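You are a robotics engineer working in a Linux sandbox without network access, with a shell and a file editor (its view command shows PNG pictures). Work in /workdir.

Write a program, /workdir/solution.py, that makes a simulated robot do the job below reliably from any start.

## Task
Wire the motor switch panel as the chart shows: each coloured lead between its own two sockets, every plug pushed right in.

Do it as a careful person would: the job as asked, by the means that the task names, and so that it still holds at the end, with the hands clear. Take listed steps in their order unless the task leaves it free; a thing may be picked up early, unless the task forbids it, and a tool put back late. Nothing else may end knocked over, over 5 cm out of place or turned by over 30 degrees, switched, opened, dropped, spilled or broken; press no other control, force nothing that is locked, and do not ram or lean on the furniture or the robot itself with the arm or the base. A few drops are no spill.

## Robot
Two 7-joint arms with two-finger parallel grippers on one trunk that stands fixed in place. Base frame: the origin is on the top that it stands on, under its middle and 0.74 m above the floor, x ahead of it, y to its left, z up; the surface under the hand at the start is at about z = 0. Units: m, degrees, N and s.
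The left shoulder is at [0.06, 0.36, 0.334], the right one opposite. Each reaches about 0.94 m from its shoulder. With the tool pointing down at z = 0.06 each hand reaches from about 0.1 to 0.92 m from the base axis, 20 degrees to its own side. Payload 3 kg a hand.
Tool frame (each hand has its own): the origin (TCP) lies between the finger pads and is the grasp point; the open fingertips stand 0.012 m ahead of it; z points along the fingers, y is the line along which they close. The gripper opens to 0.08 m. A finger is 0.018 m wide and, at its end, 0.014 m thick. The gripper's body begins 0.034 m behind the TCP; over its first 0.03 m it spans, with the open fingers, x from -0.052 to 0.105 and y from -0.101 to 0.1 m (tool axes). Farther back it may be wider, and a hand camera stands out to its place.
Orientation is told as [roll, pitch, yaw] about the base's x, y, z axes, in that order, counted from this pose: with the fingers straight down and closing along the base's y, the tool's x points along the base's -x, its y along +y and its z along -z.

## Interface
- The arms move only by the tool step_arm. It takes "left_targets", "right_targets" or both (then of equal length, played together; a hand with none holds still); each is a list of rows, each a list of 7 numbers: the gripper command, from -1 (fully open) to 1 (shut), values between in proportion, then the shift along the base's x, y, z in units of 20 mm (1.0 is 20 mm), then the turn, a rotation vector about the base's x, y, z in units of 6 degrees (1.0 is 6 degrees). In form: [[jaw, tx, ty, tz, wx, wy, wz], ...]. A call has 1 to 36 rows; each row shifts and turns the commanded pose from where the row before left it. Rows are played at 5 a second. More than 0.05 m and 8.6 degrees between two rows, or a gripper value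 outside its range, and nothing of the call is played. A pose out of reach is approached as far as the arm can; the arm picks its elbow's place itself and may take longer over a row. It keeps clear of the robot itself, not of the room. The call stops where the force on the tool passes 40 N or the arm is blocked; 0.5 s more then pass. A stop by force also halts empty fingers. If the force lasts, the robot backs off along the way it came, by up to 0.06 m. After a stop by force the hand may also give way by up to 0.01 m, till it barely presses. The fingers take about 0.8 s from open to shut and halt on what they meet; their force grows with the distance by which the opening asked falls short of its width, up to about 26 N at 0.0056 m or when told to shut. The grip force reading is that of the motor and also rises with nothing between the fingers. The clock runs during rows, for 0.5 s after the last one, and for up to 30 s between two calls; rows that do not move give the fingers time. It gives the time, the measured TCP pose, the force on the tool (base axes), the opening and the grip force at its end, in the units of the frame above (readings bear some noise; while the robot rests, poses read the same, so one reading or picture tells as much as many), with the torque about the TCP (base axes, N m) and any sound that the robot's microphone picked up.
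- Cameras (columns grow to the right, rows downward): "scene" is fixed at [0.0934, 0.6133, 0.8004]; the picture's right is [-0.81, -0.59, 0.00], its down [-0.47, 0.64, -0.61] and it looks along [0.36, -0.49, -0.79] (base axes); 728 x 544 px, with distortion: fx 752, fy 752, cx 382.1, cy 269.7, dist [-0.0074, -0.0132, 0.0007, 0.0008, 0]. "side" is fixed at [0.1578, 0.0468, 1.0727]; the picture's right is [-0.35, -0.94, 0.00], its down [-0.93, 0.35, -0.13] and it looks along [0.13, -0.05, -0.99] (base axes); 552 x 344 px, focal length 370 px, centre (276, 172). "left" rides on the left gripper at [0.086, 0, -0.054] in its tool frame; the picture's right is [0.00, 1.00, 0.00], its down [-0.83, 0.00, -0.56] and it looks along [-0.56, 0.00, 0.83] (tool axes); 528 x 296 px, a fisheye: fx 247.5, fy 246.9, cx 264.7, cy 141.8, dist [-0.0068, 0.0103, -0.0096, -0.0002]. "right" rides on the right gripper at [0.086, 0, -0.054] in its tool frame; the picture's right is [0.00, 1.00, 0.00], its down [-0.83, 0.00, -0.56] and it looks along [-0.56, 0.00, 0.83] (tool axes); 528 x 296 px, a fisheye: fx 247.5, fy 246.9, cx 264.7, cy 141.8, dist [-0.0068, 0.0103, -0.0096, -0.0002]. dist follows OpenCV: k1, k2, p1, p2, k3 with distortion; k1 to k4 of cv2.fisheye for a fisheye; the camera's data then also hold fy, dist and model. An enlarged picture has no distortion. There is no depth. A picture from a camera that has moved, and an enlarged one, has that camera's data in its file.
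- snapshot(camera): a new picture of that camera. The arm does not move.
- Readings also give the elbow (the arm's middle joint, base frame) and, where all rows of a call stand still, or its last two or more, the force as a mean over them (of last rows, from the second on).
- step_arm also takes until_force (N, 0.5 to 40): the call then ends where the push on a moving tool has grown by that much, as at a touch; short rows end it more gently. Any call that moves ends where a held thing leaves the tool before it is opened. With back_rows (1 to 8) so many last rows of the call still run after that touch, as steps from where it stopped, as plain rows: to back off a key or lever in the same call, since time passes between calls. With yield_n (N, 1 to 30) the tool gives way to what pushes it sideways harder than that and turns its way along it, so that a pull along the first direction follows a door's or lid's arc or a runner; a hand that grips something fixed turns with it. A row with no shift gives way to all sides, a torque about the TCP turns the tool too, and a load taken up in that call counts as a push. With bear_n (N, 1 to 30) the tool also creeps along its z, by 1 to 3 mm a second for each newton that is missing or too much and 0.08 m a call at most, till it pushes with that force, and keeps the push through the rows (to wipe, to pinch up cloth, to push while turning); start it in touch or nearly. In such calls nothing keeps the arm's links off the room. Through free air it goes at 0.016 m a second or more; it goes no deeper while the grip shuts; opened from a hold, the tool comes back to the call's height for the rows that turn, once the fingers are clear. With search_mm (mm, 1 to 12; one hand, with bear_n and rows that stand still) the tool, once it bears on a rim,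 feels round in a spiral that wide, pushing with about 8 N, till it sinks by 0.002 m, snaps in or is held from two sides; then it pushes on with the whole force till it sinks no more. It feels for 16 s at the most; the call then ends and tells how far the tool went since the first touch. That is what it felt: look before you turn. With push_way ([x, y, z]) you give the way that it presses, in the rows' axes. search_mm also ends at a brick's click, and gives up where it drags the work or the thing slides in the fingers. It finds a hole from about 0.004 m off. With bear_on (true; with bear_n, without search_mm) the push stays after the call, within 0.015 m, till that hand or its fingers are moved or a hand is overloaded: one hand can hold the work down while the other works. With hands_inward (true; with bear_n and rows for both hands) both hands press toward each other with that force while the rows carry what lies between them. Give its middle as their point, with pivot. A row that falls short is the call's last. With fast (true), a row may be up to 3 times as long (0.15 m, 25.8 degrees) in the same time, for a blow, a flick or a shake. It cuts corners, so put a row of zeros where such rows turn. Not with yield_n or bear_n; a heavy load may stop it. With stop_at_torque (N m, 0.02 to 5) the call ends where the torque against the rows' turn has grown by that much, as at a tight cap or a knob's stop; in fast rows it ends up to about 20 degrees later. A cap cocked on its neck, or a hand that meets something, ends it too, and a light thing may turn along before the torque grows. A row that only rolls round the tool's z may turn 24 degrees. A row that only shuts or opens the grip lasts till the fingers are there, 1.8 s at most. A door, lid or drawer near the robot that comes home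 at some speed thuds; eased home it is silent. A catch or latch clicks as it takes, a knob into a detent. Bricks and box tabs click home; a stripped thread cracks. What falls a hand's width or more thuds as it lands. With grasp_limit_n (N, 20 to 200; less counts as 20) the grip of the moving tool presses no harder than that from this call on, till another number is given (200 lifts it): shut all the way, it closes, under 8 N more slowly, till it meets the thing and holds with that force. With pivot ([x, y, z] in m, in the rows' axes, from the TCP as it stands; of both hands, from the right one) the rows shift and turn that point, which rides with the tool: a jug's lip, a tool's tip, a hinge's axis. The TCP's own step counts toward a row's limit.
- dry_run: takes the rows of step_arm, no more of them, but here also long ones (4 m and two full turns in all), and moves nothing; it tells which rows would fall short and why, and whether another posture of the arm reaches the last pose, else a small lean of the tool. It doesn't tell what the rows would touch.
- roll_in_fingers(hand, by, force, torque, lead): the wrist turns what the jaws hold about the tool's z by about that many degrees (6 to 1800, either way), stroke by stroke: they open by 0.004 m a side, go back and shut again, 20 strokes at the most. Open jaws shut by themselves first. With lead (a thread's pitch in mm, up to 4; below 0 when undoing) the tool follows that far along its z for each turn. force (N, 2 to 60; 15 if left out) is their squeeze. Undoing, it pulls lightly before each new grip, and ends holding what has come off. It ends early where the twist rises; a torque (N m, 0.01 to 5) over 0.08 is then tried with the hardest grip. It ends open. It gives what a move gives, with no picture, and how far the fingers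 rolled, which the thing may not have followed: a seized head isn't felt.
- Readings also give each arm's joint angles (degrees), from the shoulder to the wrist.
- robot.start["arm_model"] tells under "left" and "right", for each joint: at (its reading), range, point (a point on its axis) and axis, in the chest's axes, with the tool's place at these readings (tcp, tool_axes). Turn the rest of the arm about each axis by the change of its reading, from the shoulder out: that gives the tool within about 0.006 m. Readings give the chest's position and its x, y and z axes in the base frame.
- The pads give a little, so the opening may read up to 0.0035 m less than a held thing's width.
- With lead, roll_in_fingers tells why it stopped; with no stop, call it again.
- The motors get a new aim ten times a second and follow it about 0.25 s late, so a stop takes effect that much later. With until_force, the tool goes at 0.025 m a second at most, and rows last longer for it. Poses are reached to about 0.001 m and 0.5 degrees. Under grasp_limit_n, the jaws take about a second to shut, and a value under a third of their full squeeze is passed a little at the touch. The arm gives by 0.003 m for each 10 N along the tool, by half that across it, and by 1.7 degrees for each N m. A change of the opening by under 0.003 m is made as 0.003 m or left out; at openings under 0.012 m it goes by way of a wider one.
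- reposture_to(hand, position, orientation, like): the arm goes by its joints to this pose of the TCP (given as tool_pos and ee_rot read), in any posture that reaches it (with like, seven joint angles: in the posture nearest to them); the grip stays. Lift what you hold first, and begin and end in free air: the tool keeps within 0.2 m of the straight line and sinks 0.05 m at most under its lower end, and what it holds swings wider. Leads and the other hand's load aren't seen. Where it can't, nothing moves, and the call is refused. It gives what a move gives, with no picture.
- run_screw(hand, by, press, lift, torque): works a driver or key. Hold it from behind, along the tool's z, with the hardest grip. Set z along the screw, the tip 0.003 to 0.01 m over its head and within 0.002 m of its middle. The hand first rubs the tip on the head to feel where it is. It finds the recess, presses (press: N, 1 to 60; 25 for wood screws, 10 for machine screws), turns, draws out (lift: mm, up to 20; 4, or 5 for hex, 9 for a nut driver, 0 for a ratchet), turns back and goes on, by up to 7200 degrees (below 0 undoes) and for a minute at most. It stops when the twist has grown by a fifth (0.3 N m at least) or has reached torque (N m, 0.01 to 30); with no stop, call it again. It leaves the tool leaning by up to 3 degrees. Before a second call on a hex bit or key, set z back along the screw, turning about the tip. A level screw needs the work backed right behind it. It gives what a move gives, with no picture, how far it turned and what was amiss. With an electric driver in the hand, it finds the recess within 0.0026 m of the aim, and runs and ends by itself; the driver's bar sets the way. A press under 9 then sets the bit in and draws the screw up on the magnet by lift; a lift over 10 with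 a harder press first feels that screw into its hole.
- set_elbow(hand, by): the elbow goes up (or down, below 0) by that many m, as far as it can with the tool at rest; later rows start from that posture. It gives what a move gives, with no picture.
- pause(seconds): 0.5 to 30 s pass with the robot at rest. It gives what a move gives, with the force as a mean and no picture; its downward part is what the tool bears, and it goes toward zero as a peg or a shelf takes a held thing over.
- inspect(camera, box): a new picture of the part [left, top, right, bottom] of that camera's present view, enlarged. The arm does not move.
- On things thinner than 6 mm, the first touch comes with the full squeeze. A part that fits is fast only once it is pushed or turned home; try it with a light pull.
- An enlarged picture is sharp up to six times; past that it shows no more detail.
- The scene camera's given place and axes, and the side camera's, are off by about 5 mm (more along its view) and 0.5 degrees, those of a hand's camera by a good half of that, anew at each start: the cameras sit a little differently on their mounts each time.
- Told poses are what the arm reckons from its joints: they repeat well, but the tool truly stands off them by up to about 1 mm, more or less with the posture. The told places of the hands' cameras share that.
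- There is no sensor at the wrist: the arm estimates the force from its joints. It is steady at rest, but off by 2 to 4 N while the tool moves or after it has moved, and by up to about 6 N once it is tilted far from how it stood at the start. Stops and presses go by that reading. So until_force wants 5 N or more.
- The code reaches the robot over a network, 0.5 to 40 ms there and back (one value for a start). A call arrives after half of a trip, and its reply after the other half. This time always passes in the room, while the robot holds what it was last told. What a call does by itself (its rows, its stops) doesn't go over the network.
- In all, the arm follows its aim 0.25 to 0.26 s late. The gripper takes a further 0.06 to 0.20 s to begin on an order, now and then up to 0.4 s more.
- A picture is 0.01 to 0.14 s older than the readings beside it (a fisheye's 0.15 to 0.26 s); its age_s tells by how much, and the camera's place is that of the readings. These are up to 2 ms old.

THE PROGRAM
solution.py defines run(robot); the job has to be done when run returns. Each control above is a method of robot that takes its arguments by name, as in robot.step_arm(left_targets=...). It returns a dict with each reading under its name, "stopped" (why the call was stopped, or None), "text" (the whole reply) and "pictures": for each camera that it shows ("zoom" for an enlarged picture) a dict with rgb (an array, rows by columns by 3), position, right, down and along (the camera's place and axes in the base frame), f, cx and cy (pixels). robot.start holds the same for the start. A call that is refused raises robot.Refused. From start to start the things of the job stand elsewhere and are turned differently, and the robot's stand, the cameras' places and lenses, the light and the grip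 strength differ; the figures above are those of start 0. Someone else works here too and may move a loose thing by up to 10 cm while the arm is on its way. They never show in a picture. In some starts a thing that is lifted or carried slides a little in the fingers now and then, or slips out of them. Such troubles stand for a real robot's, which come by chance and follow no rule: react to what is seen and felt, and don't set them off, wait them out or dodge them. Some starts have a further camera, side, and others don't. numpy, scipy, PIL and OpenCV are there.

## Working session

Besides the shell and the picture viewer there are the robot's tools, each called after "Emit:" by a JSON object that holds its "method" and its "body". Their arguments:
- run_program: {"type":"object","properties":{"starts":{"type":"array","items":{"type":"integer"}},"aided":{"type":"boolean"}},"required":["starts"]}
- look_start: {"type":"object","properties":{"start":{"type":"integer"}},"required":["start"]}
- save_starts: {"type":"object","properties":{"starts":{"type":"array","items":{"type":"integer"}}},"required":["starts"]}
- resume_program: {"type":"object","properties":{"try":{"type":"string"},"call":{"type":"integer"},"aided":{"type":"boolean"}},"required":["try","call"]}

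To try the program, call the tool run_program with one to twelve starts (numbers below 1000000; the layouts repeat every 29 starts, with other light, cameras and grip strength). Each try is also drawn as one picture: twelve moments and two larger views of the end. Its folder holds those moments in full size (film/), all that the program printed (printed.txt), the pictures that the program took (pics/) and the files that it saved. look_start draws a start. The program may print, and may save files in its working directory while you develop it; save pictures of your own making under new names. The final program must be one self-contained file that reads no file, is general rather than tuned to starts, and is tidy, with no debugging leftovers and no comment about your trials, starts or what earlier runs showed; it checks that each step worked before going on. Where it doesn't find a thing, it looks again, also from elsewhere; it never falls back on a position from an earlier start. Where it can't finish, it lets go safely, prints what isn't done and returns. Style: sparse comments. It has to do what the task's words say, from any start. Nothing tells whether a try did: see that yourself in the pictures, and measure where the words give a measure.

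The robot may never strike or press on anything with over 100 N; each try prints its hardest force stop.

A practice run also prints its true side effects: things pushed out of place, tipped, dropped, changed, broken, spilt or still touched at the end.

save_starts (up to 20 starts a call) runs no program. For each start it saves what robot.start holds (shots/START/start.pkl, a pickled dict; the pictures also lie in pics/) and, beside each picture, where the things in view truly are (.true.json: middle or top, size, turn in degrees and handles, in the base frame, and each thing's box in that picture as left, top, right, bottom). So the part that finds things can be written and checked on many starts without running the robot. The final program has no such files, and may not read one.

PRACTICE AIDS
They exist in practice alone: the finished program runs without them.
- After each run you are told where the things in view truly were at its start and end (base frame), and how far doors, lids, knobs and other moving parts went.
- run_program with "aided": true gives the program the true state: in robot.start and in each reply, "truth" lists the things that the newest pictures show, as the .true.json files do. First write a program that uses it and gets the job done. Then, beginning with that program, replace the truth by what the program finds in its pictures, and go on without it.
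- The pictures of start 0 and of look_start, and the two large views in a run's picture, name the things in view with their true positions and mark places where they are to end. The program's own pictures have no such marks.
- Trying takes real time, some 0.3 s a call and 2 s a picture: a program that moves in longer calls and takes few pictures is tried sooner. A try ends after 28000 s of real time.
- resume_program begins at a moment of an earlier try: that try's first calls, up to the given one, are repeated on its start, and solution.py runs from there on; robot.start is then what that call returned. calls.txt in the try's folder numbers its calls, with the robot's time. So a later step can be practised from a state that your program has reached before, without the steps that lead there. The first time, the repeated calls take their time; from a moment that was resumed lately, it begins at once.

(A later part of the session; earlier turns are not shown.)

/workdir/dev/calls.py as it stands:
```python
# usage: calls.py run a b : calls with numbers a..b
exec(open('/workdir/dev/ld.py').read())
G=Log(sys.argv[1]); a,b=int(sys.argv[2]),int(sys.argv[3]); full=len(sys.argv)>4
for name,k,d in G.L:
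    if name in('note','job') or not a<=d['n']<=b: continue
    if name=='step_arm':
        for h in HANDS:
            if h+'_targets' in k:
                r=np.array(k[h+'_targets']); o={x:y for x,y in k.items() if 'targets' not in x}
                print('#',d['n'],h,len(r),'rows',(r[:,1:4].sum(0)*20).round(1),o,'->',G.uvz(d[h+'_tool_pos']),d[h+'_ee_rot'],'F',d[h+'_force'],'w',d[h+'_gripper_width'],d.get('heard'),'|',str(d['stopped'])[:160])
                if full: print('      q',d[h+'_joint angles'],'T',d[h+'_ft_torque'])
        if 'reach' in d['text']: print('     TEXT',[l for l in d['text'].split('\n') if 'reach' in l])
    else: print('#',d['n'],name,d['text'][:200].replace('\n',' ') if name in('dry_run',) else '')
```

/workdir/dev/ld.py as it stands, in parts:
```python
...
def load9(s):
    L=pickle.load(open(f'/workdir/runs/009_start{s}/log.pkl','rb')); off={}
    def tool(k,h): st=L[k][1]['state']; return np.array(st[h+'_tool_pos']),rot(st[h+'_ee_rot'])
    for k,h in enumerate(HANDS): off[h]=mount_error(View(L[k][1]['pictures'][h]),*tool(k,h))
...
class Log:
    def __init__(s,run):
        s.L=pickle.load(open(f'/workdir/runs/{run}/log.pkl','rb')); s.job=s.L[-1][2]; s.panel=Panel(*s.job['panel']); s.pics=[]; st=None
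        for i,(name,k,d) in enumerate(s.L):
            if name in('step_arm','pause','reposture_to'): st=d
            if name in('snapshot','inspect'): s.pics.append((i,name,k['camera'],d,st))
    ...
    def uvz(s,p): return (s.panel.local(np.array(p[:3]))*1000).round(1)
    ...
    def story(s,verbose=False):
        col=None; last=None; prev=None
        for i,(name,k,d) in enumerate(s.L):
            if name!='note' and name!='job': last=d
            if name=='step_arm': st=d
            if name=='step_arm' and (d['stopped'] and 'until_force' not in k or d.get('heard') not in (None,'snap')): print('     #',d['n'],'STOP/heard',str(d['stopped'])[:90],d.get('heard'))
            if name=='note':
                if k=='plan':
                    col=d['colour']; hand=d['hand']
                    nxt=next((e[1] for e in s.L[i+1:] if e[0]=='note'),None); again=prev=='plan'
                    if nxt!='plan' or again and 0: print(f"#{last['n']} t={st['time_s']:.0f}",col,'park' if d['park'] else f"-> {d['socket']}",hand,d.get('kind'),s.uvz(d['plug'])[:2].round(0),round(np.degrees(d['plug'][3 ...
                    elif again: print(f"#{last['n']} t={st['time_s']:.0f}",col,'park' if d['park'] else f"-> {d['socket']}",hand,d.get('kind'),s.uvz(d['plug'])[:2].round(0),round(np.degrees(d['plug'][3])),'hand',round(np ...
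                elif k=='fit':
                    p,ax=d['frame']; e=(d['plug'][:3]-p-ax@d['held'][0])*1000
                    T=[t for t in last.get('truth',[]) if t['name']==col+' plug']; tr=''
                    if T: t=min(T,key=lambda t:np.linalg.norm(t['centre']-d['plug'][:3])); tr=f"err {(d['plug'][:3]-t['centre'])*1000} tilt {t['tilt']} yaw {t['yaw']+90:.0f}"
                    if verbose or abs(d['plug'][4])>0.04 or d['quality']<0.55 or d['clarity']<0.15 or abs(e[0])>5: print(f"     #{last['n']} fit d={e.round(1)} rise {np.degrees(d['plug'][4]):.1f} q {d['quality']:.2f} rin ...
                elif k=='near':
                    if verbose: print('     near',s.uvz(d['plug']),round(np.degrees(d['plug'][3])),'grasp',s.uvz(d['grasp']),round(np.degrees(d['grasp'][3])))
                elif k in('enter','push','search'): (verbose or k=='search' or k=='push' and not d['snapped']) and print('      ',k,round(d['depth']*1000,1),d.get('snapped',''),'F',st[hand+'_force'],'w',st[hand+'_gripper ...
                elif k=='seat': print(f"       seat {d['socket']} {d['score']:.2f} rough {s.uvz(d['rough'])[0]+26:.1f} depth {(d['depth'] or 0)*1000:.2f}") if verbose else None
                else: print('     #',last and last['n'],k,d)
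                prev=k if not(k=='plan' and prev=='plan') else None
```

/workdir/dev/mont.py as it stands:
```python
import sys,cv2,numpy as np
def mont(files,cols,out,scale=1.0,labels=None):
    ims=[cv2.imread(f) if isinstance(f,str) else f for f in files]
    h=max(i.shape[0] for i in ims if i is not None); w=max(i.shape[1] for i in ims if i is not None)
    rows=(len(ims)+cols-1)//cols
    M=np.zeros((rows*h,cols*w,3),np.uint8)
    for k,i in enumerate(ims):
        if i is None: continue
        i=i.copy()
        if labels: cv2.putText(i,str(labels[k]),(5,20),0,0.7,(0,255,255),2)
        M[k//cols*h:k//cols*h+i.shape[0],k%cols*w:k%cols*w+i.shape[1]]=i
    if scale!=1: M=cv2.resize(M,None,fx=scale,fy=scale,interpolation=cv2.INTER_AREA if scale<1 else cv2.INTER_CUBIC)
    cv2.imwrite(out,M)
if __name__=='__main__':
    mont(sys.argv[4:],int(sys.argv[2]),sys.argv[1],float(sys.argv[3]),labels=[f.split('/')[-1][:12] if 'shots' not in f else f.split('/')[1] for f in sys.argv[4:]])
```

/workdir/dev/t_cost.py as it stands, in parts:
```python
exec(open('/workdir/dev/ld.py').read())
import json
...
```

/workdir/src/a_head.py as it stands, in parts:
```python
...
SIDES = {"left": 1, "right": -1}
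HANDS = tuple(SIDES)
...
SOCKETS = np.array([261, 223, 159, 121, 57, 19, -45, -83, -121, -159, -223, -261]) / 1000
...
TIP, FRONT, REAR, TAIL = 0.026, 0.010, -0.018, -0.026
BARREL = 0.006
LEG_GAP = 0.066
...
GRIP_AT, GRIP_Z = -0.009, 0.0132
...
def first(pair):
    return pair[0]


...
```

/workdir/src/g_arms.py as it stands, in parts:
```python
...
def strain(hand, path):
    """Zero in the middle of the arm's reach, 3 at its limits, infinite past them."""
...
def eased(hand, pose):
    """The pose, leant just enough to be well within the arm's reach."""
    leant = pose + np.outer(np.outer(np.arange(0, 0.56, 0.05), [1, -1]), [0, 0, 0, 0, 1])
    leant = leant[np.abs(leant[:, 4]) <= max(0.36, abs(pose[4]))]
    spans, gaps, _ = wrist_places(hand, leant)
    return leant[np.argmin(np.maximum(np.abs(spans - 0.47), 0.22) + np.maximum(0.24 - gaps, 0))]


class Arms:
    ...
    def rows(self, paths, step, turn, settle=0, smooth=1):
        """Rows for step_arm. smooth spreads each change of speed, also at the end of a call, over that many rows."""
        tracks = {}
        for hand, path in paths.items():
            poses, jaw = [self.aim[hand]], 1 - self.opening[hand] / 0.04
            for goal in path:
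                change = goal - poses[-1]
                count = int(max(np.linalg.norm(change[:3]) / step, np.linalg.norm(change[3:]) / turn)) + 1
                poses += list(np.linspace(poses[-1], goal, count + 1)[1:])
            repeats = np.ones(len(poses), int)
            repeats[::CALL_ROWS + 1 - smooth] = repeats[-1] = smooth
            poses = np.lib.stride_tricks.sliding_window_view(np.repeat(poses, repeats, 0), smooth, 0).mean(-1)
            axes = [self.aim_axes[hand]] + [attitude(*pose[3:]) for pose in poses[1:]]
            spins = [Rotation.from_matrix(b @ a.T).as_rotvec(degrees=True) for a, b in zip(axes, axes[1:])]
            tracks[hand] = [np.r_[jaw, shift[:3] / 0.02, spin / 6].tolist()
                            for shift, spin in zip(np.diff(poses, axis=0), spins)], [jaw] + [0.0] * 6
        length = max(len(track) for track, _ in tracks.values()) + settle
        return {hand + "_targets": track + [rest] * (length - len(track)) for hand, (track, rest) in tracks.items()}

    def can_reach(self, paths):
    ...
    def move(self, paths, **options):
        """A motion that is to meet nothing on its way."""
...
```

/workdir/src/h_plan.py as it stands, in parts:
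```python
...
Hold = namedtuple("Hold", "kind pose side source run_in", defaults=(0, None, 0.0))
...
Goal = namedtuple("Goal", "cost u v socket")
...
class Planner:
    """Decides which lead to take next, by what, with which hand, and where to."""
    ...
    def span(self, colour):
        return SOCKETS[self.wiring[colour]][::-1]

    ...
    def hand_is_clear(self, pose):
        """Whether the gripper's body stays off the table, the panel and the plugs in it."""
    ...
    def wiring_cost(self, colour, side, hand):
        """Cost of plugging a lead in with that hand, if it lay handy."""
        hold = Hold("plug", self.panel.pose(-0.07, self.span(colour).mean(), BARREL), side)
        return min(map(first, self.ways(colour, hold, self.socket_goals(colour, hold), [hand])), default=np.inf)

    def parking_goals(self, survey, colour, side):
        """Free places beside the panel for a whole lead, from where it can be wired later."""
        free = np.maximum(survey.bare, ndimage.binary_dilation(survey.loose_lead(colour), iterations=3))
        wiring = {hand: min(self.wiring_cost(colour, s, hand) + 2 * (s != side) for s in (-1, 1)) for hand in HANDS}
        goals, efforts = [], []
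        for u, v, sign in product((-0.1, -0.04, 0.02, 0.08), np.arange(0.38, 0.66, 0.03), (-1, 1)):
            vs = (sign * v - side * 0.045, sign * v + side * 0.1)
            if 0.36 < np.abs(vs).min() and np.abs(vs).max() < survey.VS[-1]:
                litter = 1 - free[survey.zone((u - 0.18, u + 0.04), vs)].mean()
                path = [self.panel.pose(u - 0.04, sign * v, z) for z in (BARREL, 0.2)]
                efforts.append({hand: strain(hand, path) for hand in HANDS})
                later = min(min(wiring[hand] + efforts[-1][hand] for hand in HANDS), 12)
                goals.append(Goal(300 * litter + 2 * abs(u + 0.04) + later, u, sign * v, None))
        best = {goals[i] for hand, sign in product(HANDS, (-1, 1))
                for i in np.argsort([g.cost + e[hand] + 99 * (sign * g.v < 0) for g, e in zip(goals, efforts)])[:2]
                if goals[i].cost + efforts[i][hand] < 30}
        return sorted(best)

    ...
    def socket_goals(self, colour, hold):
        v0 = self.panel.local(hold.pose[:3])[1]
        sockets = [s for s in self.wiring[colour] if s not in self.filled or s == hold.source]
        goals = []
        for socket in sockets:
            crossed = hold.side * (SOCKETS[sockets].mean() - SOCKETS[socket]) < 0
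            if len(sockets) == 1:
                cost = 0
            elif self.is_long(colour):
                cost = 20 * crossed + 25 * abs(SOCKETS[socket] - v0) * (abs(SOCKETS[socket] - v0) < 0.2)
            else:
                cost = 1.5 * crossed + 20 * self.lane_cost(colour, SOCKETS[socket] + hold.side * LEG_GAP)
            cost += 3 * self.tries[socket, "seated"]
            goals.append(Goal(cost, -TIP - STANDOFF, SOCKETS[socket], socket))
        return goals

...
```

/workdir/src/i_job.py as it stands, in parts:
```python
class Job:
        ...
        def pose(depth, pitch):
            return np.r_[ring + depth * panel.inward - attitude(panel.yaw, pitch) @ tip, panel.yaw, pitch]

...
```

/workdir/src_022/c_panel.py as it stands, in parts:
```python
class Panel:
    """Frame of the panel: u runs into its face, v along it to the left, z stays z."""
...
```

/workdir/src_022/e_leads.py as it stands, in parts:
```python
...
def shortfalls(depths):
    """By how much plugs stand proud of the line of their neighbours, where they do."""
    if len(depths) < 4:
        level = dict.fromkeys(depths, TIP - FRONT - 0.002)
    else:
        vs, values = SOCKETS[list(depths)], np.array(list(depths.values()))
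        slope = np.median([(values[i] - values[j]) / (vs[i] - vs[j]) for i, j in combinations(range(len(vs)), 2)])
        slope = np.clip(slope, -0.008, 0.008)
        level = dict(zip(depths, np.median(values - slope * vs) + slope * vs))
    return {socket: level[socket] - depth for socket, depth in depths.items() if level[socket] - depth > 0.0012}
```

```bash
cd /workdir && python3 dev/calls.py 023_start29 30 39 q; echo; python3 dev/calls.py 023_start31 371 378 q; cat runs/023_start29/printed.txt | head
```

```text
# 30 left 10 rows [ -43.8  -53.8 -195. ] {} -> [-113.7  195.5  105.7] [-0.1, 11.5, -12.0] F [0.9, -1.0, 0.4] w 0.0205 None | None
      q [12.5, -3.5, 26.1, 162.1, 12.9, 32.0, 14.9] T [0.16, 0.11, 0.01]
# 30 right 10 rows [ -39.7 -349.1   35. ] {} -> [-110.8 -598.   334.9] [-0.1, 0.0, 0.2] F [1.7, 0.4, 0.8] w 0.0207 None | None
      q [9.0, -46.3, -48.7, 145.5, -34.8, 72.6, -17.7] T [-0.01, 0.25, 0.02]
# 31 snapshot 
# 32 dry_run every row is in reach
# 33 left 2 rows [  9.8  -2.4 -42.4] {} -> [-103.5  193.2   63.2] [-0.1, 11.6, -12.0] F [-0.4, -1.1, 0.1] w 0.0205 None | None
      q [11.6, 7.7, 24.1, 159.8, 4.1, 23.8, 20.0] T [0.17, -0.01, 0.19]
# 34 left 11 rows [ -0.6   0.7 -48.6] {'until_force': 10} -> [-104.3  194.4   14.8] [-0.1, 11.5, -12.0] F [1.4, 0.2, 0.3] w 0.0205 None | None
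      q [16.0, 18.6, 17.2, 157.9, -4.6, 15.1, 25.5] T [0.09, 0.04, 0.17]
# 35 left 1 rows [0. 0. 0.] {} -> [-103.9  194.3   15.4] [0.0, 11.5, -11.9] F [1.3, 1.1, 6.5] w 0.0106 None | stopped in row 1 (left hand): the force on the tool passed its limit at 40 N (the readings are from after the stop); the commanded pose is now the measured one
      q [16.2, 18.5, 17.1, 157.8, -4.7, 15.3, 25.7] T [0.13, 0.23, 0.1]
# 36 left 14 rows [ 33.9   0.1 319.6] {} -> [-71.  195.  333.4] [-0.2, 11.5, 0.1] F [1.0, -1.6, -0.9] w 0.0106 None | None
      q [9.7, -28.6, 19.9, 143.6, 15.2, 74.5, 21.1] T [0.16, 0.17, -0.03]
# 37 left 29 rows [192.  401.1   0. ] {} -> [122.6 594.6 333.3] [-0.1, 11.4, 0.1] F [2.0, -0.4, -1.3] w 0.0106 None | None
      q [-8.4, 2.9, -12.1, 113.0, -3.3, 75.0, -19.3] T [0.18, 0.24, -0.07]
# 38 left 18 rows [ -50.    24.9 -299.4] {} -> [ 72.1 619.4  35.4] [-0.2, 11.4, 0.1] F [0.7, -0.9, 0.3] w 0.0106 None | None
      q [-13.6, 27.9, -11.1, 130.0, 1.3, 33.1, -24.9] T [0.09, 0.07, -0.18]
# 39 left 5 rows [  0.   0. -20.] {'until_force': 6} -> [ 72.5 619.6  16.6] [-0.1, 11.4, 0.1] F [0.3, -1.0, 0.8] w 0.0101 None | stopped in row 5 (left hand): the force on the tool changed by as much as was asked; the commanded pose now lies on the row's line, as far along as the tool got
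      q [-14.0, 30.7, -10.5, 129.2, 1.8, 31.1, -25.1] T [0.08, 0.16, -0.12]

# 371 dry_run every row is in reach
# 372 left 3 rows [ 13.    1.7 -43.8] {} -> [ -75.9 -143.6   61.7] [0.2, 0.2, 4.0] F [0.8, -2.2, 0.3] w 0.0201 None | None
      q [49.6, 50.6, 19.6, 86.1, -20.5, 47.2, 80.7] T [0.16, 0.02, 0.12]
# 373 left 11 rows [  0.3  -0.6 -48.5] {'until_force': 10} -> [ -74.5 -144.3   15. ] [0.1, 0.1, 4.1] F [1.4, 0.0, 5.3] w 0.0201 None | None
      q [49.9, 56.3, 19.2, 83.5, -22.9, 44.2, 81.8] T [0.01, 0.16, 0.11]
# 374 left 1 rows [0. 0. 0.] {} -> [ -73.8 -152.5   38.8] [-0.2, -0.7, 4.7] F [0.8, 4.7, -13.5] w 0.015 None | stopped in row 1 (left hand): the force on the tool passed its limit at 235 N (the readings are from after the stop); the commanded pose is now the measured one
      q [50.5, 54.3, 19.2, 82.9, -22.6, 46.0, 82.6] T [-0.45, 0.18, -0.33]
# 375 left 1 rows [0. 0. 0.] {} -> [ -72.3 -154.2   45. ] [-0.5, -1.0, 4.7] F [-0.4, -3.3, -1.0] w 0.0197 None | None
      q [50.7, 53.8, 18.9, 82.9, -22.3, 46.1, 82.5] T [0.31, -0.14, -0.05]
# 376 left 2 rows [ 0.  0. 35.] {} -> [ -69.2 -162.7  108.4] [-2.1, -2.3, 4.8] F [-0.1, -1.9, -0.9] w 0.0197 None | None
      q [50.4, 47.8, 19.8, 83.8, -21.1, 49.2, 82.2] T [0.1, -0.12, 0.02]
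# 377 left 13 rows [104.6 322.3 126.2] {} -> [ -57.1 -147.   162.5] [-0.2, -2.6, 5.8] F [7.2, -2.2, -2.6] w 0.0201 pop | stopped in row 5 (left hand): the force on the tool passed its limit at 44 N (the readings are from after the stop); the commanded pose is now the measured one
      q [49.3, 42.1, 20.0, 84.6, -19.1, 55.5, 80.9] T [-0.03, 0.39, 0.0]
# 377 right 13 rows [ 138.8  329.  -135. ] {} -> [ -62.8 -390.2  289.7] [-0.3, 8.2, -0.3] F [-0.8, 0.7, -0.3] w 0.0201 pop | stopped in row 5 (left hand): the force on the tool passed its limit at 44 N (the readings are from after the stop); the commanded pose is now the measured one
      q [6.2, -33.1, -32.3, 151.3, -21.9, 67.2, -9.9] T [-0.23, -0.38, 0.02]
# 378 left 4 rows [-12.9   0.  137.5] {} -> [ -76.5 -148.4  298.1] [-0.6, 17.9, 5.1] F [0.2, -1.0, 0.2] w 0.0197 None | None
      q [41.9, 39.7, 29.1, 70.5, -1.0, 79.0, 71.4] T [-0.07, 0.05, -0.14]
All six leads are wired and every plug is right in.
```

```bash
cd /workdir && cat > dev/t_pick.py <<'EOF'
# distribution of z miss and forces at picks
exec(open('/workdir/dev/ld.py').read())
rows=[]
for run in sorted(glob.glob('/workdir/runs/02[0-9]_*')):
    run=run.split('/')[-1]
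    try: G=Log(run)
    except Exception as e: continue
    plan=None; prev=None
    for i,(name,k,d) in enumerate(G.L):
        if name=='note' and k=='plan': plan=d
        if name=='step_arm':
            if plan is not None:
                h=plan['hand']; r=k.get(h+'_targets')
                if r is not None and len(r)==1 and r[0][0]==1.0 and prev is not None and prev[h+'_gripper_width']>0.015 and abs(prev[h+'_tool_pos'][2]-plan['grasp'][2])<0.005:
                    miss=(np.array(prev[h+'_tool_pos'])-plan['grasp'][:3])*1000
                    rows.append((run,d['n'],plan['colour'],plan['kind'],plan['grasp'][4],miss,prev[h+'_force'],d[h+'_force'],(np.array(d[h+'_tool_pos'])-prev[h+'_tool_pos'])*1000,d[h+'_gripper_width'],d['stopped']))
            prev=d
mz=np.array([r[5][2] for r in rows]); print(len(rows),np.percentile(mz,[0,5,25,50,75,90,95,99,100]))
for r in rows:
    if r[5][2]>0.7 or r[-1] or np.linalg.norm(np.subtract(r[7],r[6]))>6: print(r[0],r[1],r[2],r[3],r[4],'miss',r[5].round(1),'F0',r[6],'F1',r[7],'moved',r[8].round(1),'w',r[9],str(r[10])[:80] if r[10] else '')
EOF
python3 dev/t_pick.py
```

```text
288 [-1.4  -0.8  -0.4  -0.05  0.29  0.6   0.8   2.6   3.  ]
020_start8 18 yellow plug -0.13 miss [-0.5 -0.1  2.7] F0 [0.9, 0.5, 4.7] F1 [2.0, -1.1, 4.9] moved [ 0.1 -0.6  0. ] w 0.0104 
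021_start8 18 yellow plug -0.13 miss [-0.6 -0.6  2.6] F0 [0.4, 0.1, 4.1] F1 [0.9, -0.8, 4.5] moved [ 0.2 -0.5  0.1] w 0.0104 
022_start1 69 blue plug 0.0 miss [0.6 0.7 0.8] F0 [-1.0, -2.9, -0.9] F1 [-1.5, -1.9, -1.6] moved [ 0.1 -0.5  0. ] w 0.0105 
022_start26 236 red plug 0.0 miss [-0.4 -0.6  3. ] F0 [-1.4, -0.3, 3.3] F1 [0.8, 0.5, 2.2] moved [0.7 0.5 0.1] w 0.0048 
022_start26 318 red plug -0.13 miss [-0.1  0.8  2.6] F0 [-1.3, 0.4, 4.7] F1 [-1.1, -2.7, 5.1] moved [ 0.5 -1.5  0.2] w 0.0024 
022_start27 305 red seated 0.0 miss [-1.   0.3  0.8] F0 [-1.0, -1.3, 0.8] F1 [-1.1, -1.0, 0.5] moved [ 0.  -0.1 -0.2] w 0.0104 
022_start27 445 red plug -0.25 miss [0.6 0.3 2.9] F0 [-0.6, -1.7, 7.4] F1 [-1.2, -3.1, 7.8] moved [-0.5 -0.4 -0.4] w 0.0103 
022_start28 208 black plug -0.13 miss [-0.6  1.   0.8] F0 [-0.9, -0.4, 1.8] F1 [-0.8, -0.5, 2.1] moved [0. 0. 0.] w 0.0106 
023_start29 35 green plug 0.2 miss [-0.2  0.5  0.2] F0 [1.4, 0.2, 0.3] F1 [1.3, 1.1, 6.5] moved [ 0.4 -0.1  0.6] w 0.0106 stopped in row 1 (left hand): the force on the tool passed its limit at 40 N (th
023_start31 235 black plug 0.2 miss [-0.1  0.2  0.8] F0 [-0.2, 0.1, 1.3] F1 [-0.2, 0.0, 1.1] moved [-0.1  0.  -0.1] w 0.0105 
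023_start31 313 green plug -0.25 miss [-0.4  0.1  1.7] F0 [-1.7, 1.1, 0.1] F1 [-1.7, 2.3, -0.1] moved [0.  0.1 0.2] w 0.0099 
023_start31 356 green plug -0.25 miss [2.7 1.2 1.2] F0 [0.0, 1.2, -0.9] F1 [-0.3, 1.9, -0.4] moved [ 0.  -0.1  0. ] w 0.0099 
023_start31 374 green plug 0.0 miss [ 1.1 -0.1  1.8] F0 [1.4, 0.0, 5.3] F1 [0.8, 4.7, -13.5] moved [ 0.7 -8.2 23.8] w 0.015 stopped in row 1 (left hand): the force on the tool passed its limit at 235 N (t
023_start31 456 green plug -0.3 miss [ 0.1 -0.1  1.5] F0 [1.0, -2.0, 0.4] F1 [-1.4, -0.5, 5.9] moved [-0.3 -1.2  4.4] w 0.0 
023_start31 490 green plug 0.0 miss [ 0.4 -0.3  1.6] F0 [0.3, 0.5, 4.4] F1 [1.8, -2.1, 3.1] moved [-0.1 -0.5  0. ] w 0.0105 
023_start31 505 green plug -0.25 miss [ 0.2 -0.3  1.2] F0 [0.3, -0.3, 4.1] F1 [-0.3, 1.4, 5.8] moved [0.1 0.7 0. ] w 0.0105 
023_start31 571 green plug -0.25 miss [-0.3  0.   1.2] F0 [0.4, 1.5, 0.8] F1 [0.6, 1.5, 0.5] moved [ 0.1 -0.1 -0.1] w 0.0099 
023_start31 680 yellow plug 0.0 miss [-0.1  0.2  0.8] F0 [0.1, -2.3, -1.1] F1 [0.3, -2.6, -0.7] moved [ 0.3  0.2 -0.2] w 0.0099 
023_start34 114 yellow plug 0.0 miss [ 0.5 -0.2  1.5] F0 [2.1, -0.4, 0.0] F1 [2.3, -0.4, -0.1] moved [ 0.   0.  -0.1] w 0.0101 
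```

```bash
cd /workdir && cat dev/pv.py | head -30; python3 dev/pv.py 023_start29:31,023_start31:370; ls -la tmp/a.png
```

```text
# usage: pv.py run:n,n ... : the hand picture taken last before call n (centre crop, enlarged)
exec(open('/workdir/dev/ld.py').read())
ims=[];lab=[]
for arg in sys.argv[1:]:
    run,_,sel=arg.partition(':'); G=Log(run)
    for n in sel.split(','):
        p=[p for p in G.pics if p[3]['n']<=int(n) and p[1]=='snapshot'][-1]
        im=bgr(G.view(p).rgb)[40:296,134:394]; ims.append(cv2.resize(im,None,fx=2,fy=2,interpolation=cv2.INTER_CUBIC)); lab.append(f"{run[4:]} #{p[3]['n']}")
mont(ims,3,'/workdir/tmp/a.png',1,lab)
-rw-r--r-- 1 agent agent 1522316 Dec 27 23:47 tmp/a.pngTraceback (most recent call last):
  File "/workdir/dev/pv.py", line 7, in <module>
    p=[p for p in G.pics if p[3]['n']<=int(n) and p[1]=='snapshot'][-1]
                                       ~~~^^^
ValueError: invalid literal for int() with base 10: '023_start31:370'
```

```bash
cd /workdir && python3 dev/pv.py 023_start29:31 023_start31:370; ls -la tmp/a.png
```

```text
-rw-r--r-- 1 agent agent 531692 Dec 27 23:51 tmp/a.png
```

View /workdir/tmp/a.png

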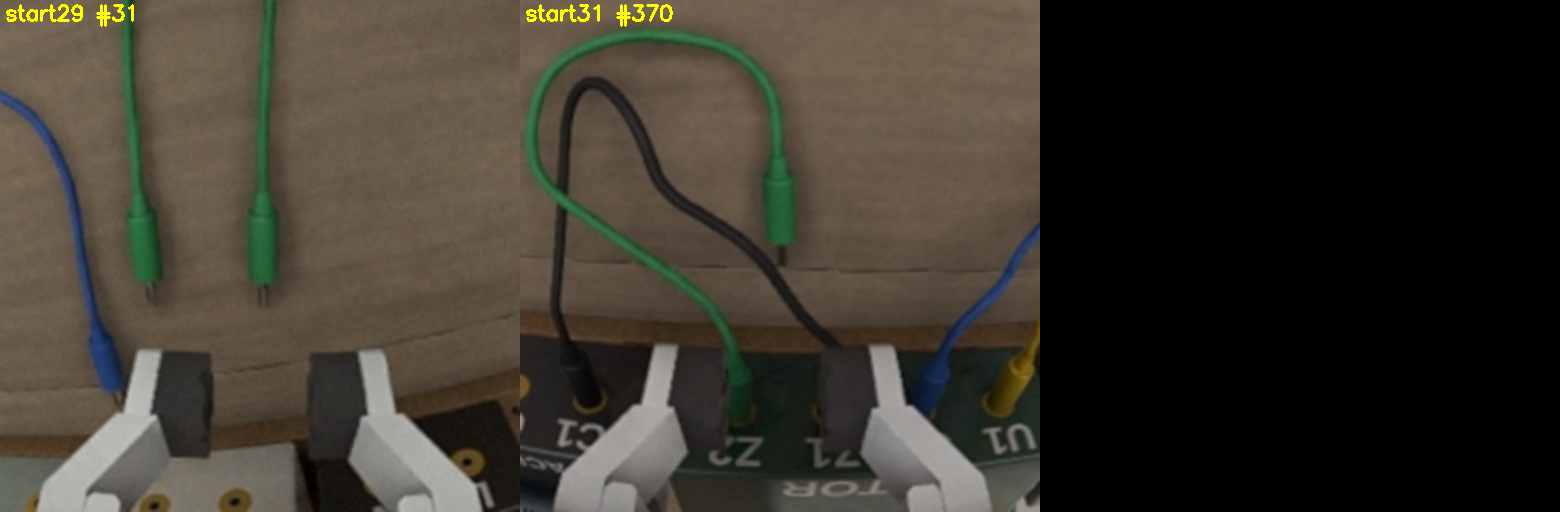

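```bash
cd /workdir; cat > /tmp/s.py <<'EOF'
exec(open('/workdir/dev/ld.py').read())
for run in sorted(glob.glob('/workdir/runs/02[23]_*')):
    run=run.split('/')[-1]; G=Log(run); seats=[d for n,k,d in G.L if n=='note' and k=='seat'][-12:]
    D={d['socket']:d['depth'] for d in seats}
    print(run,' '.join(f"{(D[s] or 0)*1000:5.1f}" for s in range(12)))
    if run=='023_start31':
        last=[d for n,k,d in G.L if n in('snapshot','inspect')]
        T={}
        for d in last[-14:]:
            for t in d.get('truth',[]):
                if 'plug' in t['name']: T[round(t['centre'][1],2)]=(t['name'],G.uvz(t['centre']),t['centre'])
        for k in sorted(T,reverse=True): print('   ',T[k])
EOF
python3 /tmp/s.py
```

```text
022_start1  16.8  16.6  16.3  15.8  15.6  15.7  17.2  17.0  16.6  16.6  15.8  15.8
022_start25  16.7  16.9  17.2  17.0  17.3  18.1  17.1  17.2  17.2  17.3  17.3  17.3
022_start26  17.0  17.0  16.8  16.9  16.8  17.2  16.5  16.6  16.7  16.3  16.7  16.3
022_start27  16.5  16.3  16.3  15.7  15.3  16.1  16.8  16.6  16.6  16.3  16.3  16.1
022_start28  16.2  16.5  16.3  15.9  16.1  16.6  15.9  16.0  15.7  16.0  15.7  16.0
023_start29  16.9  16.9  16.9  16.8  16.7  17.1  16.0  16.1  16.2  16.3  16.5  16.6
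023_start31  16.6  15.6  17.2  17.1  17.4  17.8  16.1  15.8  16.5  15.2  15.2  16.7
    ('red plug', array([ -9.8, 260.9,  50. ]), [0.42, 0.12, 0.05])
    ('blue plug', array([-10.7, 222.9,  50. ]), [0.419, 0.082, 0.05])
    ('red plug', array([ -9.6, 158.9,  50. ]), [0.42, 0.018, 0.05])
    ('yellow plug', array([-9.2, 18.9, 50. ]), [0.42, -0.122, 0.05])
    ('yellow plug', array([ -9.1, -45.1,  50. ]), [0.42, -0.186, 0.05])
    ('blue plug', array([ -9. , -83.1,  50. ]), [0.42, -0.224, 0.05])
    ('black plug', array([  -8.9, -121.1,   50. ]), [0.42, -0.262, 0.05])
    ('green plug', array([  -9.8, -159.1,   50. ]), [0.419, -0.3, 0.05])
    ('black plug', array([ -10.7, -223.1,   50. ]), [0.418, -0.364, 0.05])
    ('green plug', array([  -8.6, -261.1,   50. ]), [0.42, -0.402, 0.05])
023_start32  17.9  17.8  17.7  17.2  17.0  17.4  16.2  16.3  16.7  16.7  17.3  17.2
023_start34  18.2  18.1  17.6  17.3  16.8  16.9  17.7  17.8  17.6  17.6  17.3  17.2
023_start35  17.6  17.2  17.0  16.3  16.1  16.3  15.8  15.9  16.2  15.9  16.2  16.1
023_start36  16.7  16.8  17.1  16.9  17.1  17.7  15.1  15.6  16.0  16.4  17.1  17.5
023_start38  16.8  16.9  17.0  16.7  16.7  17.2  17.2  17.2  17.2  17.2  17.2  17.4
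023_start39  15.8  16.0  16.0  16.2  16.3  16.6  17.0  17.0  17.3  17.0  17.4  17.1
023_start40  16.2  16.4  16.7  16.4  16.7  17.2  16.7  16.7  17.0  16.7  17.0  16.7
023_start41  16.7  17.0  17.2  17.3  17.8  18.3  16.9  16.8  17.8  18.2  18.4  18.3
```

```bash
cd /workdir && rm -rf src_023 && cp -r src src_023 && python3 - <<'EOF'
import re
def sub(f,a,b):
    s=open(f).read(); assert s.count(a)==1,(f,a,s.count(a)); open(f,'w').write(s.replace(a,b))
sub('src/g_arms.py','''        length = max(len(track) for track, _ in tracks.values()) + settle
        return {hand + "_targets": track + [rest] * (length - len(track)) for hand, (track, rest) in tracks.items()}
''','''        length, rows = max(len(track) for track, _ in tracks.values()), {}
        for hand, (track, rest) in tracks.items():
            # A hand that goes toward the other one lets that one leave first.
            wait = (length - len(track)) * (SIDES[hand] * sum(row[2] for row in track) < 0)
            rows[hand + "_targets"] = [rest] * wait + track + [rest] * (length - len(track) - wait + settle)
        return rows
''')
sub('src/h_plan.py','''        """Cost of plugging a lead in with that hand, if it lay handy."""
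        hold = Hold("plug", self.panel.pose(-0.07, self.span(colour).mean(), BARREL), side)
        return min(map(first, self.ways(colour, hold, self.socket_goals(colour, hold), [hand])), default=np.inf)
''','''        """Cost of plugging a lead in with that hand if it lay handy, and the hand's pitch for that."""
        hold = Hold("plug", self.panel.pose(0.06, SIDES[hand] * 0.45, BARREL), side)
        ways = self.ways(colour, hold, self.socket_goals(colour, hold), [hand])
        return min(((cost, move.grasp[4]) for cost, move in ways), default=(np.inf, 0.0))

    def fetching_cost(self, hand, u, v, pitch=0.0):
        low, high = (self.panel.pose(u - 0.02, v, z, pitch) for z in (GRIP_Z, 0.2))
        return strain(hand, [low, eased(hand, high)]) if self.hand_is_clear(low) else np.inf
''')
sub('src/h_plan.py','''        wiring = {hand: min(self.wiring_cost(colour, s, hand) + 2 * (s != side) for s in (-1, 1)) for hand in HANDS}
''','''        wiring = [(hand, s != side, *self.wiring_cost(colour, s, hand)) for hand, s in product(HANDS, (-1, 1))]
''')
sub('src/h_plan.py','''                path = [self.panel.pose(u - 0.04, sign * v, z) for z in (BARREL, 0.2)]
                efforts.append({hand: strain(hand, path) for hand in HANDS})
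                later = min(min(wiring[hand] + efforts[-1][hand] for hand in HANDS), 12)
                goals.append(Goal(300 * litter + 2 * abs(u + 0.04) + later, u, sign * v, None))
''','''                efforts.append({hand: self.fetching_cost(hand, u, sign * v) for hand in HANDS})
                later = min(cost + 2 * far + self.fetching_cost(hand, u, sign * v + far * side * LEG_GAP, pitch)
                            for hand, far, cost, pitch in wiring)
                goals.append(Goal(300 * litter + 2 * abs(u + 0.04) + min(later, 14), u, sign * v, None))
''')
sub('src/h_plan.py','cost = 1.5 * crossed + 20 * self.lane_cost','cost = 1.5 * crossed + 30 * self.lane_cost')
sub('src/e_leads.py','''    """By how much plugs stand proud of the line of their neighbours, where they do."""
    if len(depths) < 4:
        level = dict.fromkeys(depths, TIP - FRONT - 0.002)
    else:
        vs, values = SOCKETS[list(depths)], np.array(list(depths.values()))
        slope = np.median([(values[i] - values[j]) / (vs[i] - vs[j]) for i, j in combinations(range(len(vs)), 2)])
        slope = np.clip(slope, -0.008, 0.008)
        level = dict(zip(depths, np.median(values - slope * vs) + slope * vs))
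    return {socket: level[socket] - depth for socket, depth in depths.items() if level[socket] - depth > 0.0012}
''','''    """By how much plugs stand proud of the line of their deepest neighbours, where they do."""
    vs, values = SOCKETS[list(depths)], np.array(list(depths.values()))
    if len(depths) < 4:
        gaps = TIP - FRONT - 0.002 - values
    else:
        tilted = [values - slope * vs for slope in np.linspace(-0.012, 0.012, 49)]
        gaps = min((line.max() - line for line in tilted), key=sum)
    return {socket: gap for socket, gap in zip(depths, gaps) if gap > 0.0011}
''')
EOF
cat > dev/t_cost.py <<'EOF'
exec(open('/workdir/dev/ld.py').read())
W=dict(red=[0,2],blue=[1,7],white=[3,4],yellow=[5,6],black=[8,10],green=[9,11])
for x in (0.38,0.43):
  for y in (-0.141,-0.091,-0.041,0.009,0.059,0.109):
    pl=Planner(Panel(x,y,0),W); out=[]
    for c in pl.order:
        if c!='blue': out.append(c[:3]+' '+'/'.join(f"{min(pl.wiring_cost(c,s,h)[0],99):4.1f}" for h in HANDS for s in (1,-1)))
        for s in W[c]: pl.filled[s]=c
    print(x,f'{y:6}',' | '.join(out))
EOF
python3 dev/t_cost.py; cat > /tmp/s.py <<'EOF'
exec(open('/workdir/dev/ld.py').read())
for run in sorted(glob.glob('/workdir/runs/02[0-3]_*')):
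    run=run.split('/')[-1]; G=Log(run); seats=[d for n,k,d in G.L if n=='note' and k=='seat'][-12:]
    if len(seats)<12: continue
    D={d['socket']:d['depth'] for d in seats if d['depth']}
    out=[]
    for half in (range(6),range(6,12)):
        vs=SOCKETS[[s for s in half if s in D]]; values=np.array([D[s] for s in half if s in D])
        if len(vs)<4: continue
        tilted=[values-sl*vs for sl in np.linspace(-0.012,0.012,49)]; out+=list(min((l.max()-l for l in tilted),key=sum))
    print(run,' '.join(f'{g*1000:4.1f}' for g in out))
EOF
python3 /tmp/s.py
```

```text
0.38 -0.141 yel  1.4/21.9/ 1.8/21.9 | whi  1.3/21.8/ 0.9/21.3 | bla  5.4/ 1.8/35.3/ 3.8 | red  3.4/29.3/ 2.3/28.3 | gre 36.2/34.7/99.0/99.0
0.38 -0.091 yel  1.4/21.9/ 1.5/21.5 | whi  1.3/21.9/ 0.9/21.5 | bla  4.9/ 1.5/34.0/ 2.5 | red  3.2/29.3/ 2.6/28.5 | gre 34.9/34.8/99.0/99.0
0.38 -0.041 yel  1.3/21.8/ 1.2/21.6 | whi  1.2/21.8/ 1.1/21.7 | bla  4.7/ 1.4/33.2/ 1.7 | red  4.3/30.2/ 2.8/28.7 | gre 34.7/ 6.3/38.0/36.5
0.38  0.009 yel  1.2/21.7/ 1.2/21.8 | whi  1.1/22.4/ 1.2/21.9 | bla  4.9/ 1.2/33.4/ 1.8 | red  5.5/31.4/ 3.5/28.9 | gre 34.8/ 6.2/36.3/34.8
0.38  0.059 yel  1.0/21.6/ 1.3/21.9 | whi  1.6/22.3/ 1.4/22.0 | bla  4.9/ 1.1/ 5.3/ 1.3 | red  6.4/32.3/ 4.3/29.5 | gre 34.9/ 6.3/36.0/ 8.4
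0.38  0.109 yel  0.8/22.2/ 1.4/22.0 | whi  1.7/23.6/ 1.5/22.1 | bla  4.5/ 0.8/ 4.6/ 1.3 | red  6.6/32.5/32.0/31.7 | gre 34.5/ 6.1/34.9/ 6.4
0.43 -0.141 yel  0.9/21.4/ 1.3/21.3 | whi  0.8/21.3/ 0.5/20.9 | bla  5.8/ 2.0/ 6.7/ 1.6 | red  2.3/28.3/ 1.9/27.8 | gre 35.1/34.6/36.4/ 7.9
0.43 -0.091 yel  0.9/21.4/ 0.9/21.1 | whi  0.8/21.3/ 0.4/21.0 | bla  3.8/ 0.9/ 6.4/ 1.6 | red  2.8/28.8/ 2.1/28.0 | gre 35.0/33.6/36.6/ 8.2
0.43 -0.041 yel  0.8/21.3/ 0.7/21.1 | whi  0.7/21.3/ 0.6/21.2 | bla  3.6/ 0.9/ 5.4/ 1.5 | red  2.9/29.0/ 2.3/28.2 | gre 33.6/ 6.3/35.4/ 7.7
0.43  0.009 yel  0.7/21.2/ 0.7/21.3 | whi  0.7/21.4/ 0.7/21.4 | bla  3.4/ 0.7/ 4.2/ 0.8 | red  3.3/29.1/ 3.5/28.4 | gre 33.4/ 4.9/35.1/ 6.6
0.43  0.059 yel  0.5/21.2/ 0.7/21.4 | whi  0.7/22.1/ 0.8/21.5 | bla  3.2/ 0.6/ 4.0/ 0.7 | red  3.3/29.2/ 4.9/29.6 | gre 33.3/ 4.7/34.0/ 5.5
0.43  0.109 yel  0.4/21.4/ 0.8/21.4 | whi  1.6/22.1/ 0.9/21.5 | bla  2.9/ 0.4/ 3.9/ 0.7 | red  3.3/29.2/32.0/32.5 | gre 33.0/ 4.5/34.0/ 5.5
022_start1  0.0  0.1  0.0  0.3  0.3  0.0  0.0  0.0  0.2  0.0  0.4  0.2
022_start25  0.0  0.0  0.1  0.5  0.6  0.1  0.0  0.0  0.1  0.0  0.1  0.2
022_start26  0.0  0.0  0.3  0.2  0.4  0.0  0.2  0.1  0.0  0.3  0.0  0.4
022_start27  0.0  0.2  0.1  0.6  0.9  0.1  0.1  0.1  0.0  0.1  0.0  0.1
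022_start28  0.2  0.0  0.2  0.6  0.5  0.0  0.1  0.0  0.3  0.0  0.3  0.0
023_start29  0.0  0.1  0.1  0.3  0.4  0.0  0.0  0.0  0.1  0.0  0.0  0.1
023_start31  0.1  1.3  0.0  0.3  0.3  0.0  0.3  0.7  0.0  1.4  1.5  0.0
023_start32  0.0  0.0  0.0  0.4  0.5  0.0  0.1  0.2  0.0  0.3  0.0  0.4
023_start34  0.1  0.0  0.1  0.3  0.3  0.0  0.2  0.0  0.1  0.0  0.1  0.1
023_start35  0.0  0.2  0.0  0.5  0.4  0.0  0.3  0.2  0.0  0.3  0.0  0.2
023_start36  0.0  0.0  0.0  0.3  0.4  0.0  0.1  0.0  0.0  0.0  0.0  0.0
023_start38  0.0  0.0  0.0  0.4  0.5  0.1  0.0  0.1  0.1  0.1  0.1  0.0
023_start39  0.1  0.0  0.2  0.1  0.2  0.0  0.3  0.3  0.0  0.4  0.0  0.4
023_start40  0.1  0.0  0.0  0.4  0.4  0.0  0.3  0.2  0.0  0.3  0.0  0.3
023_start41  0.1  0.0  0.3  0.3  0.3  0.0  0.0  0.5  0.0  0.0  0.4  0.9
```

```bash
cd /workdir && cat > /tmp/s.py <<'EOF'
exec(open('/workdir/dev/ld.py').read())
import json
for s in range(29):
    T=[]
    for f in glob.glob(f'/workdir/shots/{s}/pics/*.true.json'):
        j=json.load(open(f)); T+= j if isinstance(j,list) else j.get('things',[])
    t=[t for t in T if 'panel' in t['name'] or 'board' in t['name']]
    print(s,[(x['name'],(x.get('centre') or x.get('middle') or x.get('top'))) for x in t[:1]],end=' ')
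    for r in glob.glob('/workdir/runs/023_*'):
        n=int(r.split('start')[1])
        if n%29==s: G=Log(r.split('/')[-1]); print('| run',n,np.round(G.job['panel'],3),end='')
    print()
EOF
python3 /tmp/s.py
```

```text
0 [] | run 29 [ 0.43 -0.04  0.  ]
1 [] 
2 [] | run 31 [ 0.43 -0.14 -0.  ]
3 [] | run 32 [ 0.43 -0.09 -0.  ]
4 [] 
5 [] | run 34 [ 0.43 -0.04  0.  ]
6 [] | run 35 [ 0.43 -0.04  0.  ]
7 [] | run 36 [ 0.43  0.06 -0.  ]
8 [] 
9 [] | run 38 [ 0.43 -0.04 -0.  ]
10 [] | run 39 [ 0.43  0.01 -0.01]
11 [] | run 40 [ 0.43 -0.04 -0.  ]
12 [] | run 41 [ 0.43 -0.09 -0.  ]
13 [] 
14 [] 
15 [] 
16 [] 
17 [] 
18 [] 
19 [] 
20 [] 
21 [] 
22 [] 
23 [] 
24 [] 
25 [] 
26 [] 
27 [] 
28 [] 
```

```bash
cd /workdir && ls shots/2 shots/2/pics; python3 -c "
import json,glob
for s in range(29):
    T=[]
    for f in glob.glob(f'/workdir/shots/{s}/**/*.true.json',recursive=True):
        j=json.load(open(f)); T+= j if isinstance(j,list) else sum([v for v in j.values() if isinstance(v,list) and v and isinstance(v[0],dict)],[])
    if s==0: print({t['name'] for t in T}); print([t for t in T if 'plug' not in t['name']][:3])
    seen={}
    for t in T:
        if 'plug' not in t['name']: seen[t['name']]=t.get('centre') or t.get('top') or t.get('middle')
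    print(s,list(seen.items())[:2])
"
```

```text
shots/2:
pics
start.pkl

shots/2/pics:
000_left.json
000_left.png
000_left.true.json
000_right.json
000_right.png
000_right.true.json
000_scene.json
000_scene.png
000_scene.true.json
000_side.json
000_side.png
000_side.true.json
{'black plug', 'red link lead', 'yellow plug', 'red plug', 'green link lead', 'white link lead', 'green plug', 'black link lead', 'blue plug', 'yellow link lead', 'blue link lead'}
[{'name': 'yellow link lead', 'centre': [0.267, 0.234, 0.003], 'corners': [[0.22, 0.224, 0.002], [0.324, 0.209, 0.006], [0.326, 0.255, 0.006], [0.222, 0.251, 0.002]], 'top_z': 0.006, 'box': [190, 188, 215, 228]}, {'name': 'green link lead', 'centre': [0.247, 0.145, 0.003], 'corners': [[0.203, 0.135, 0.002], [0.3, 0.111, 0.006], [0.309, 0.156, 0.006], [0.206, 0.169, 0.002]], 'top_z': 0.006, 'box': [224, 185, 245, 223]}, {'name': 'blue link lead', 'centre': [0.26, -0.023, 0.003], 'corners': [[0.224, -0.115, 0.002], [0.321, -0.141, 0.006], [0.355, 0.071, 0.006], [0.257, 0.074, 0.002]], 'top_z': 0.006, 'box': [246, 148, 324, 197]}]
0 [('yellow link lead', [0.267, 0.234, 0.003]), ('green link lead', [0.247, 0.145, 0.003])]
1 [('yellow link lead', [0.217, 0.243, 0.003]), ('green link lead', [0.161, 0.089, 0.003])]
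2 [('yellow link lead', [0.229, 0.11, 0.003]), ('green link lead', [0.288, 0.048, 0.003])]
3 [('yellow link lead', [0.265, 0.147, 0.003]), ('green link lead', [0.296, 0.052, 0.003])]
4 [('yellow link lead', [0.214, 0.219, 0.003]), ('green link lead', [0.292, 0.142, 0.003])]
5 [('yellow link lead', [0.222, 0.203, 0.003]), ('green link lead', [0.202, 0.053, 0.003])]
6 [('yellow link lead', [0.204, 0.156, 0.003]), ('green link lead', [0.284, 0.121, 0.003])]
7 [('yellow link lead', [0.27, 0.311, 0.003]), ('green link lead', [0.288, 0.239, 0.003])]
8 [('yellow link lead', [0.203, 0.155, 0.003]), ('green link lead', [0.288, 0.104, 0.003])]
9 [('yellow link lead', [0.231, 0.2, 0.003]), ('green link lead', [0.243, 0.123, 0.003])]
10 [('yellow link lead', [0.274, 0.289, 0.003]), ('green link lead', [0.197, 0.105, 0.006])]
11 [('yellow link lead', [0.279, 0.202, 0.003]), ('green link lead', [0.276, 0.123, 0.003])]
12 [('yellow link lead', [0.244, 0.133, 0.003]), ('green link lead', [0.23, 0.074, 0.003])]
13 [('yellow link lead', [0.285, 0.205, 0.003]), ('green link lead', [0.27, 0.115, 0.003])]
14 [('yellow link lead', [0.263, 0.288, 0.003]), ('green link lead', [0.302, 0.179, 0.003])]
15 [('yellow link lead', [0.295, 0.243, 0.003]), ('green link lead', [0.271, 0.123, 0.003])]
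16 [('yellow link lead', [0.249, 0.244, 0.003]), ('green link lead', [0.249, 0.019, 0.006])]
17 [('yellow link lead', [0.282, 0.225, 0.003]), ('green link lead', [0.224, 0.117, 0.003])]
18 [('yellow link lead', [0.259, 0.233, 0.003]), ('green link lead', [0.197, -0.012, 0.005])]
19 [('yellow link lead', [0.242, 0.23, 0.003]), ('green link lead', [0.23, 0.105, 0.003])]
20 [('yellow link lead', [0.202, 0.213, 0.003]), ('green link lead', [0.278, 0.021, 0.003])]
21 [('yellow link lead', [0.272, 0.184, 0.003]), ('green link lead', [0.246, 0.101, 0.003])]
22 [('yellow link lead', [0.25, 0.217, 0.003]), ('green link lead', [0.266, 0.119, 0.003])]
23 [('yellow link lead', [0.242, 0.206, 0.003]), ('green link lead', [0.253, 0.098, 0.003])]
24 [('yellow link lead', [0.215, 0.132, 0.003]), ('green link lead', [0.303, 0.062, 0.003])]
25 [('yellow link lead', [0.173, 0.109, 0.003]), ('green link lead', [0.294, 0.052, 0.003])]
26 [('yellow link lead', [0.24, 0.339, 0.003]), ('green link lead', [0.217, 0.286, 0.005])]
27 [('yellow link lead', [0.221, 0.317, 0.003]), ('green link lead', [0.225, 0.214, 0.003])]
28 [('yellow link lead', [0.279, 0.287, 0.003]), ('green link lead', [0.276, 0.182, 0.003])]
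```

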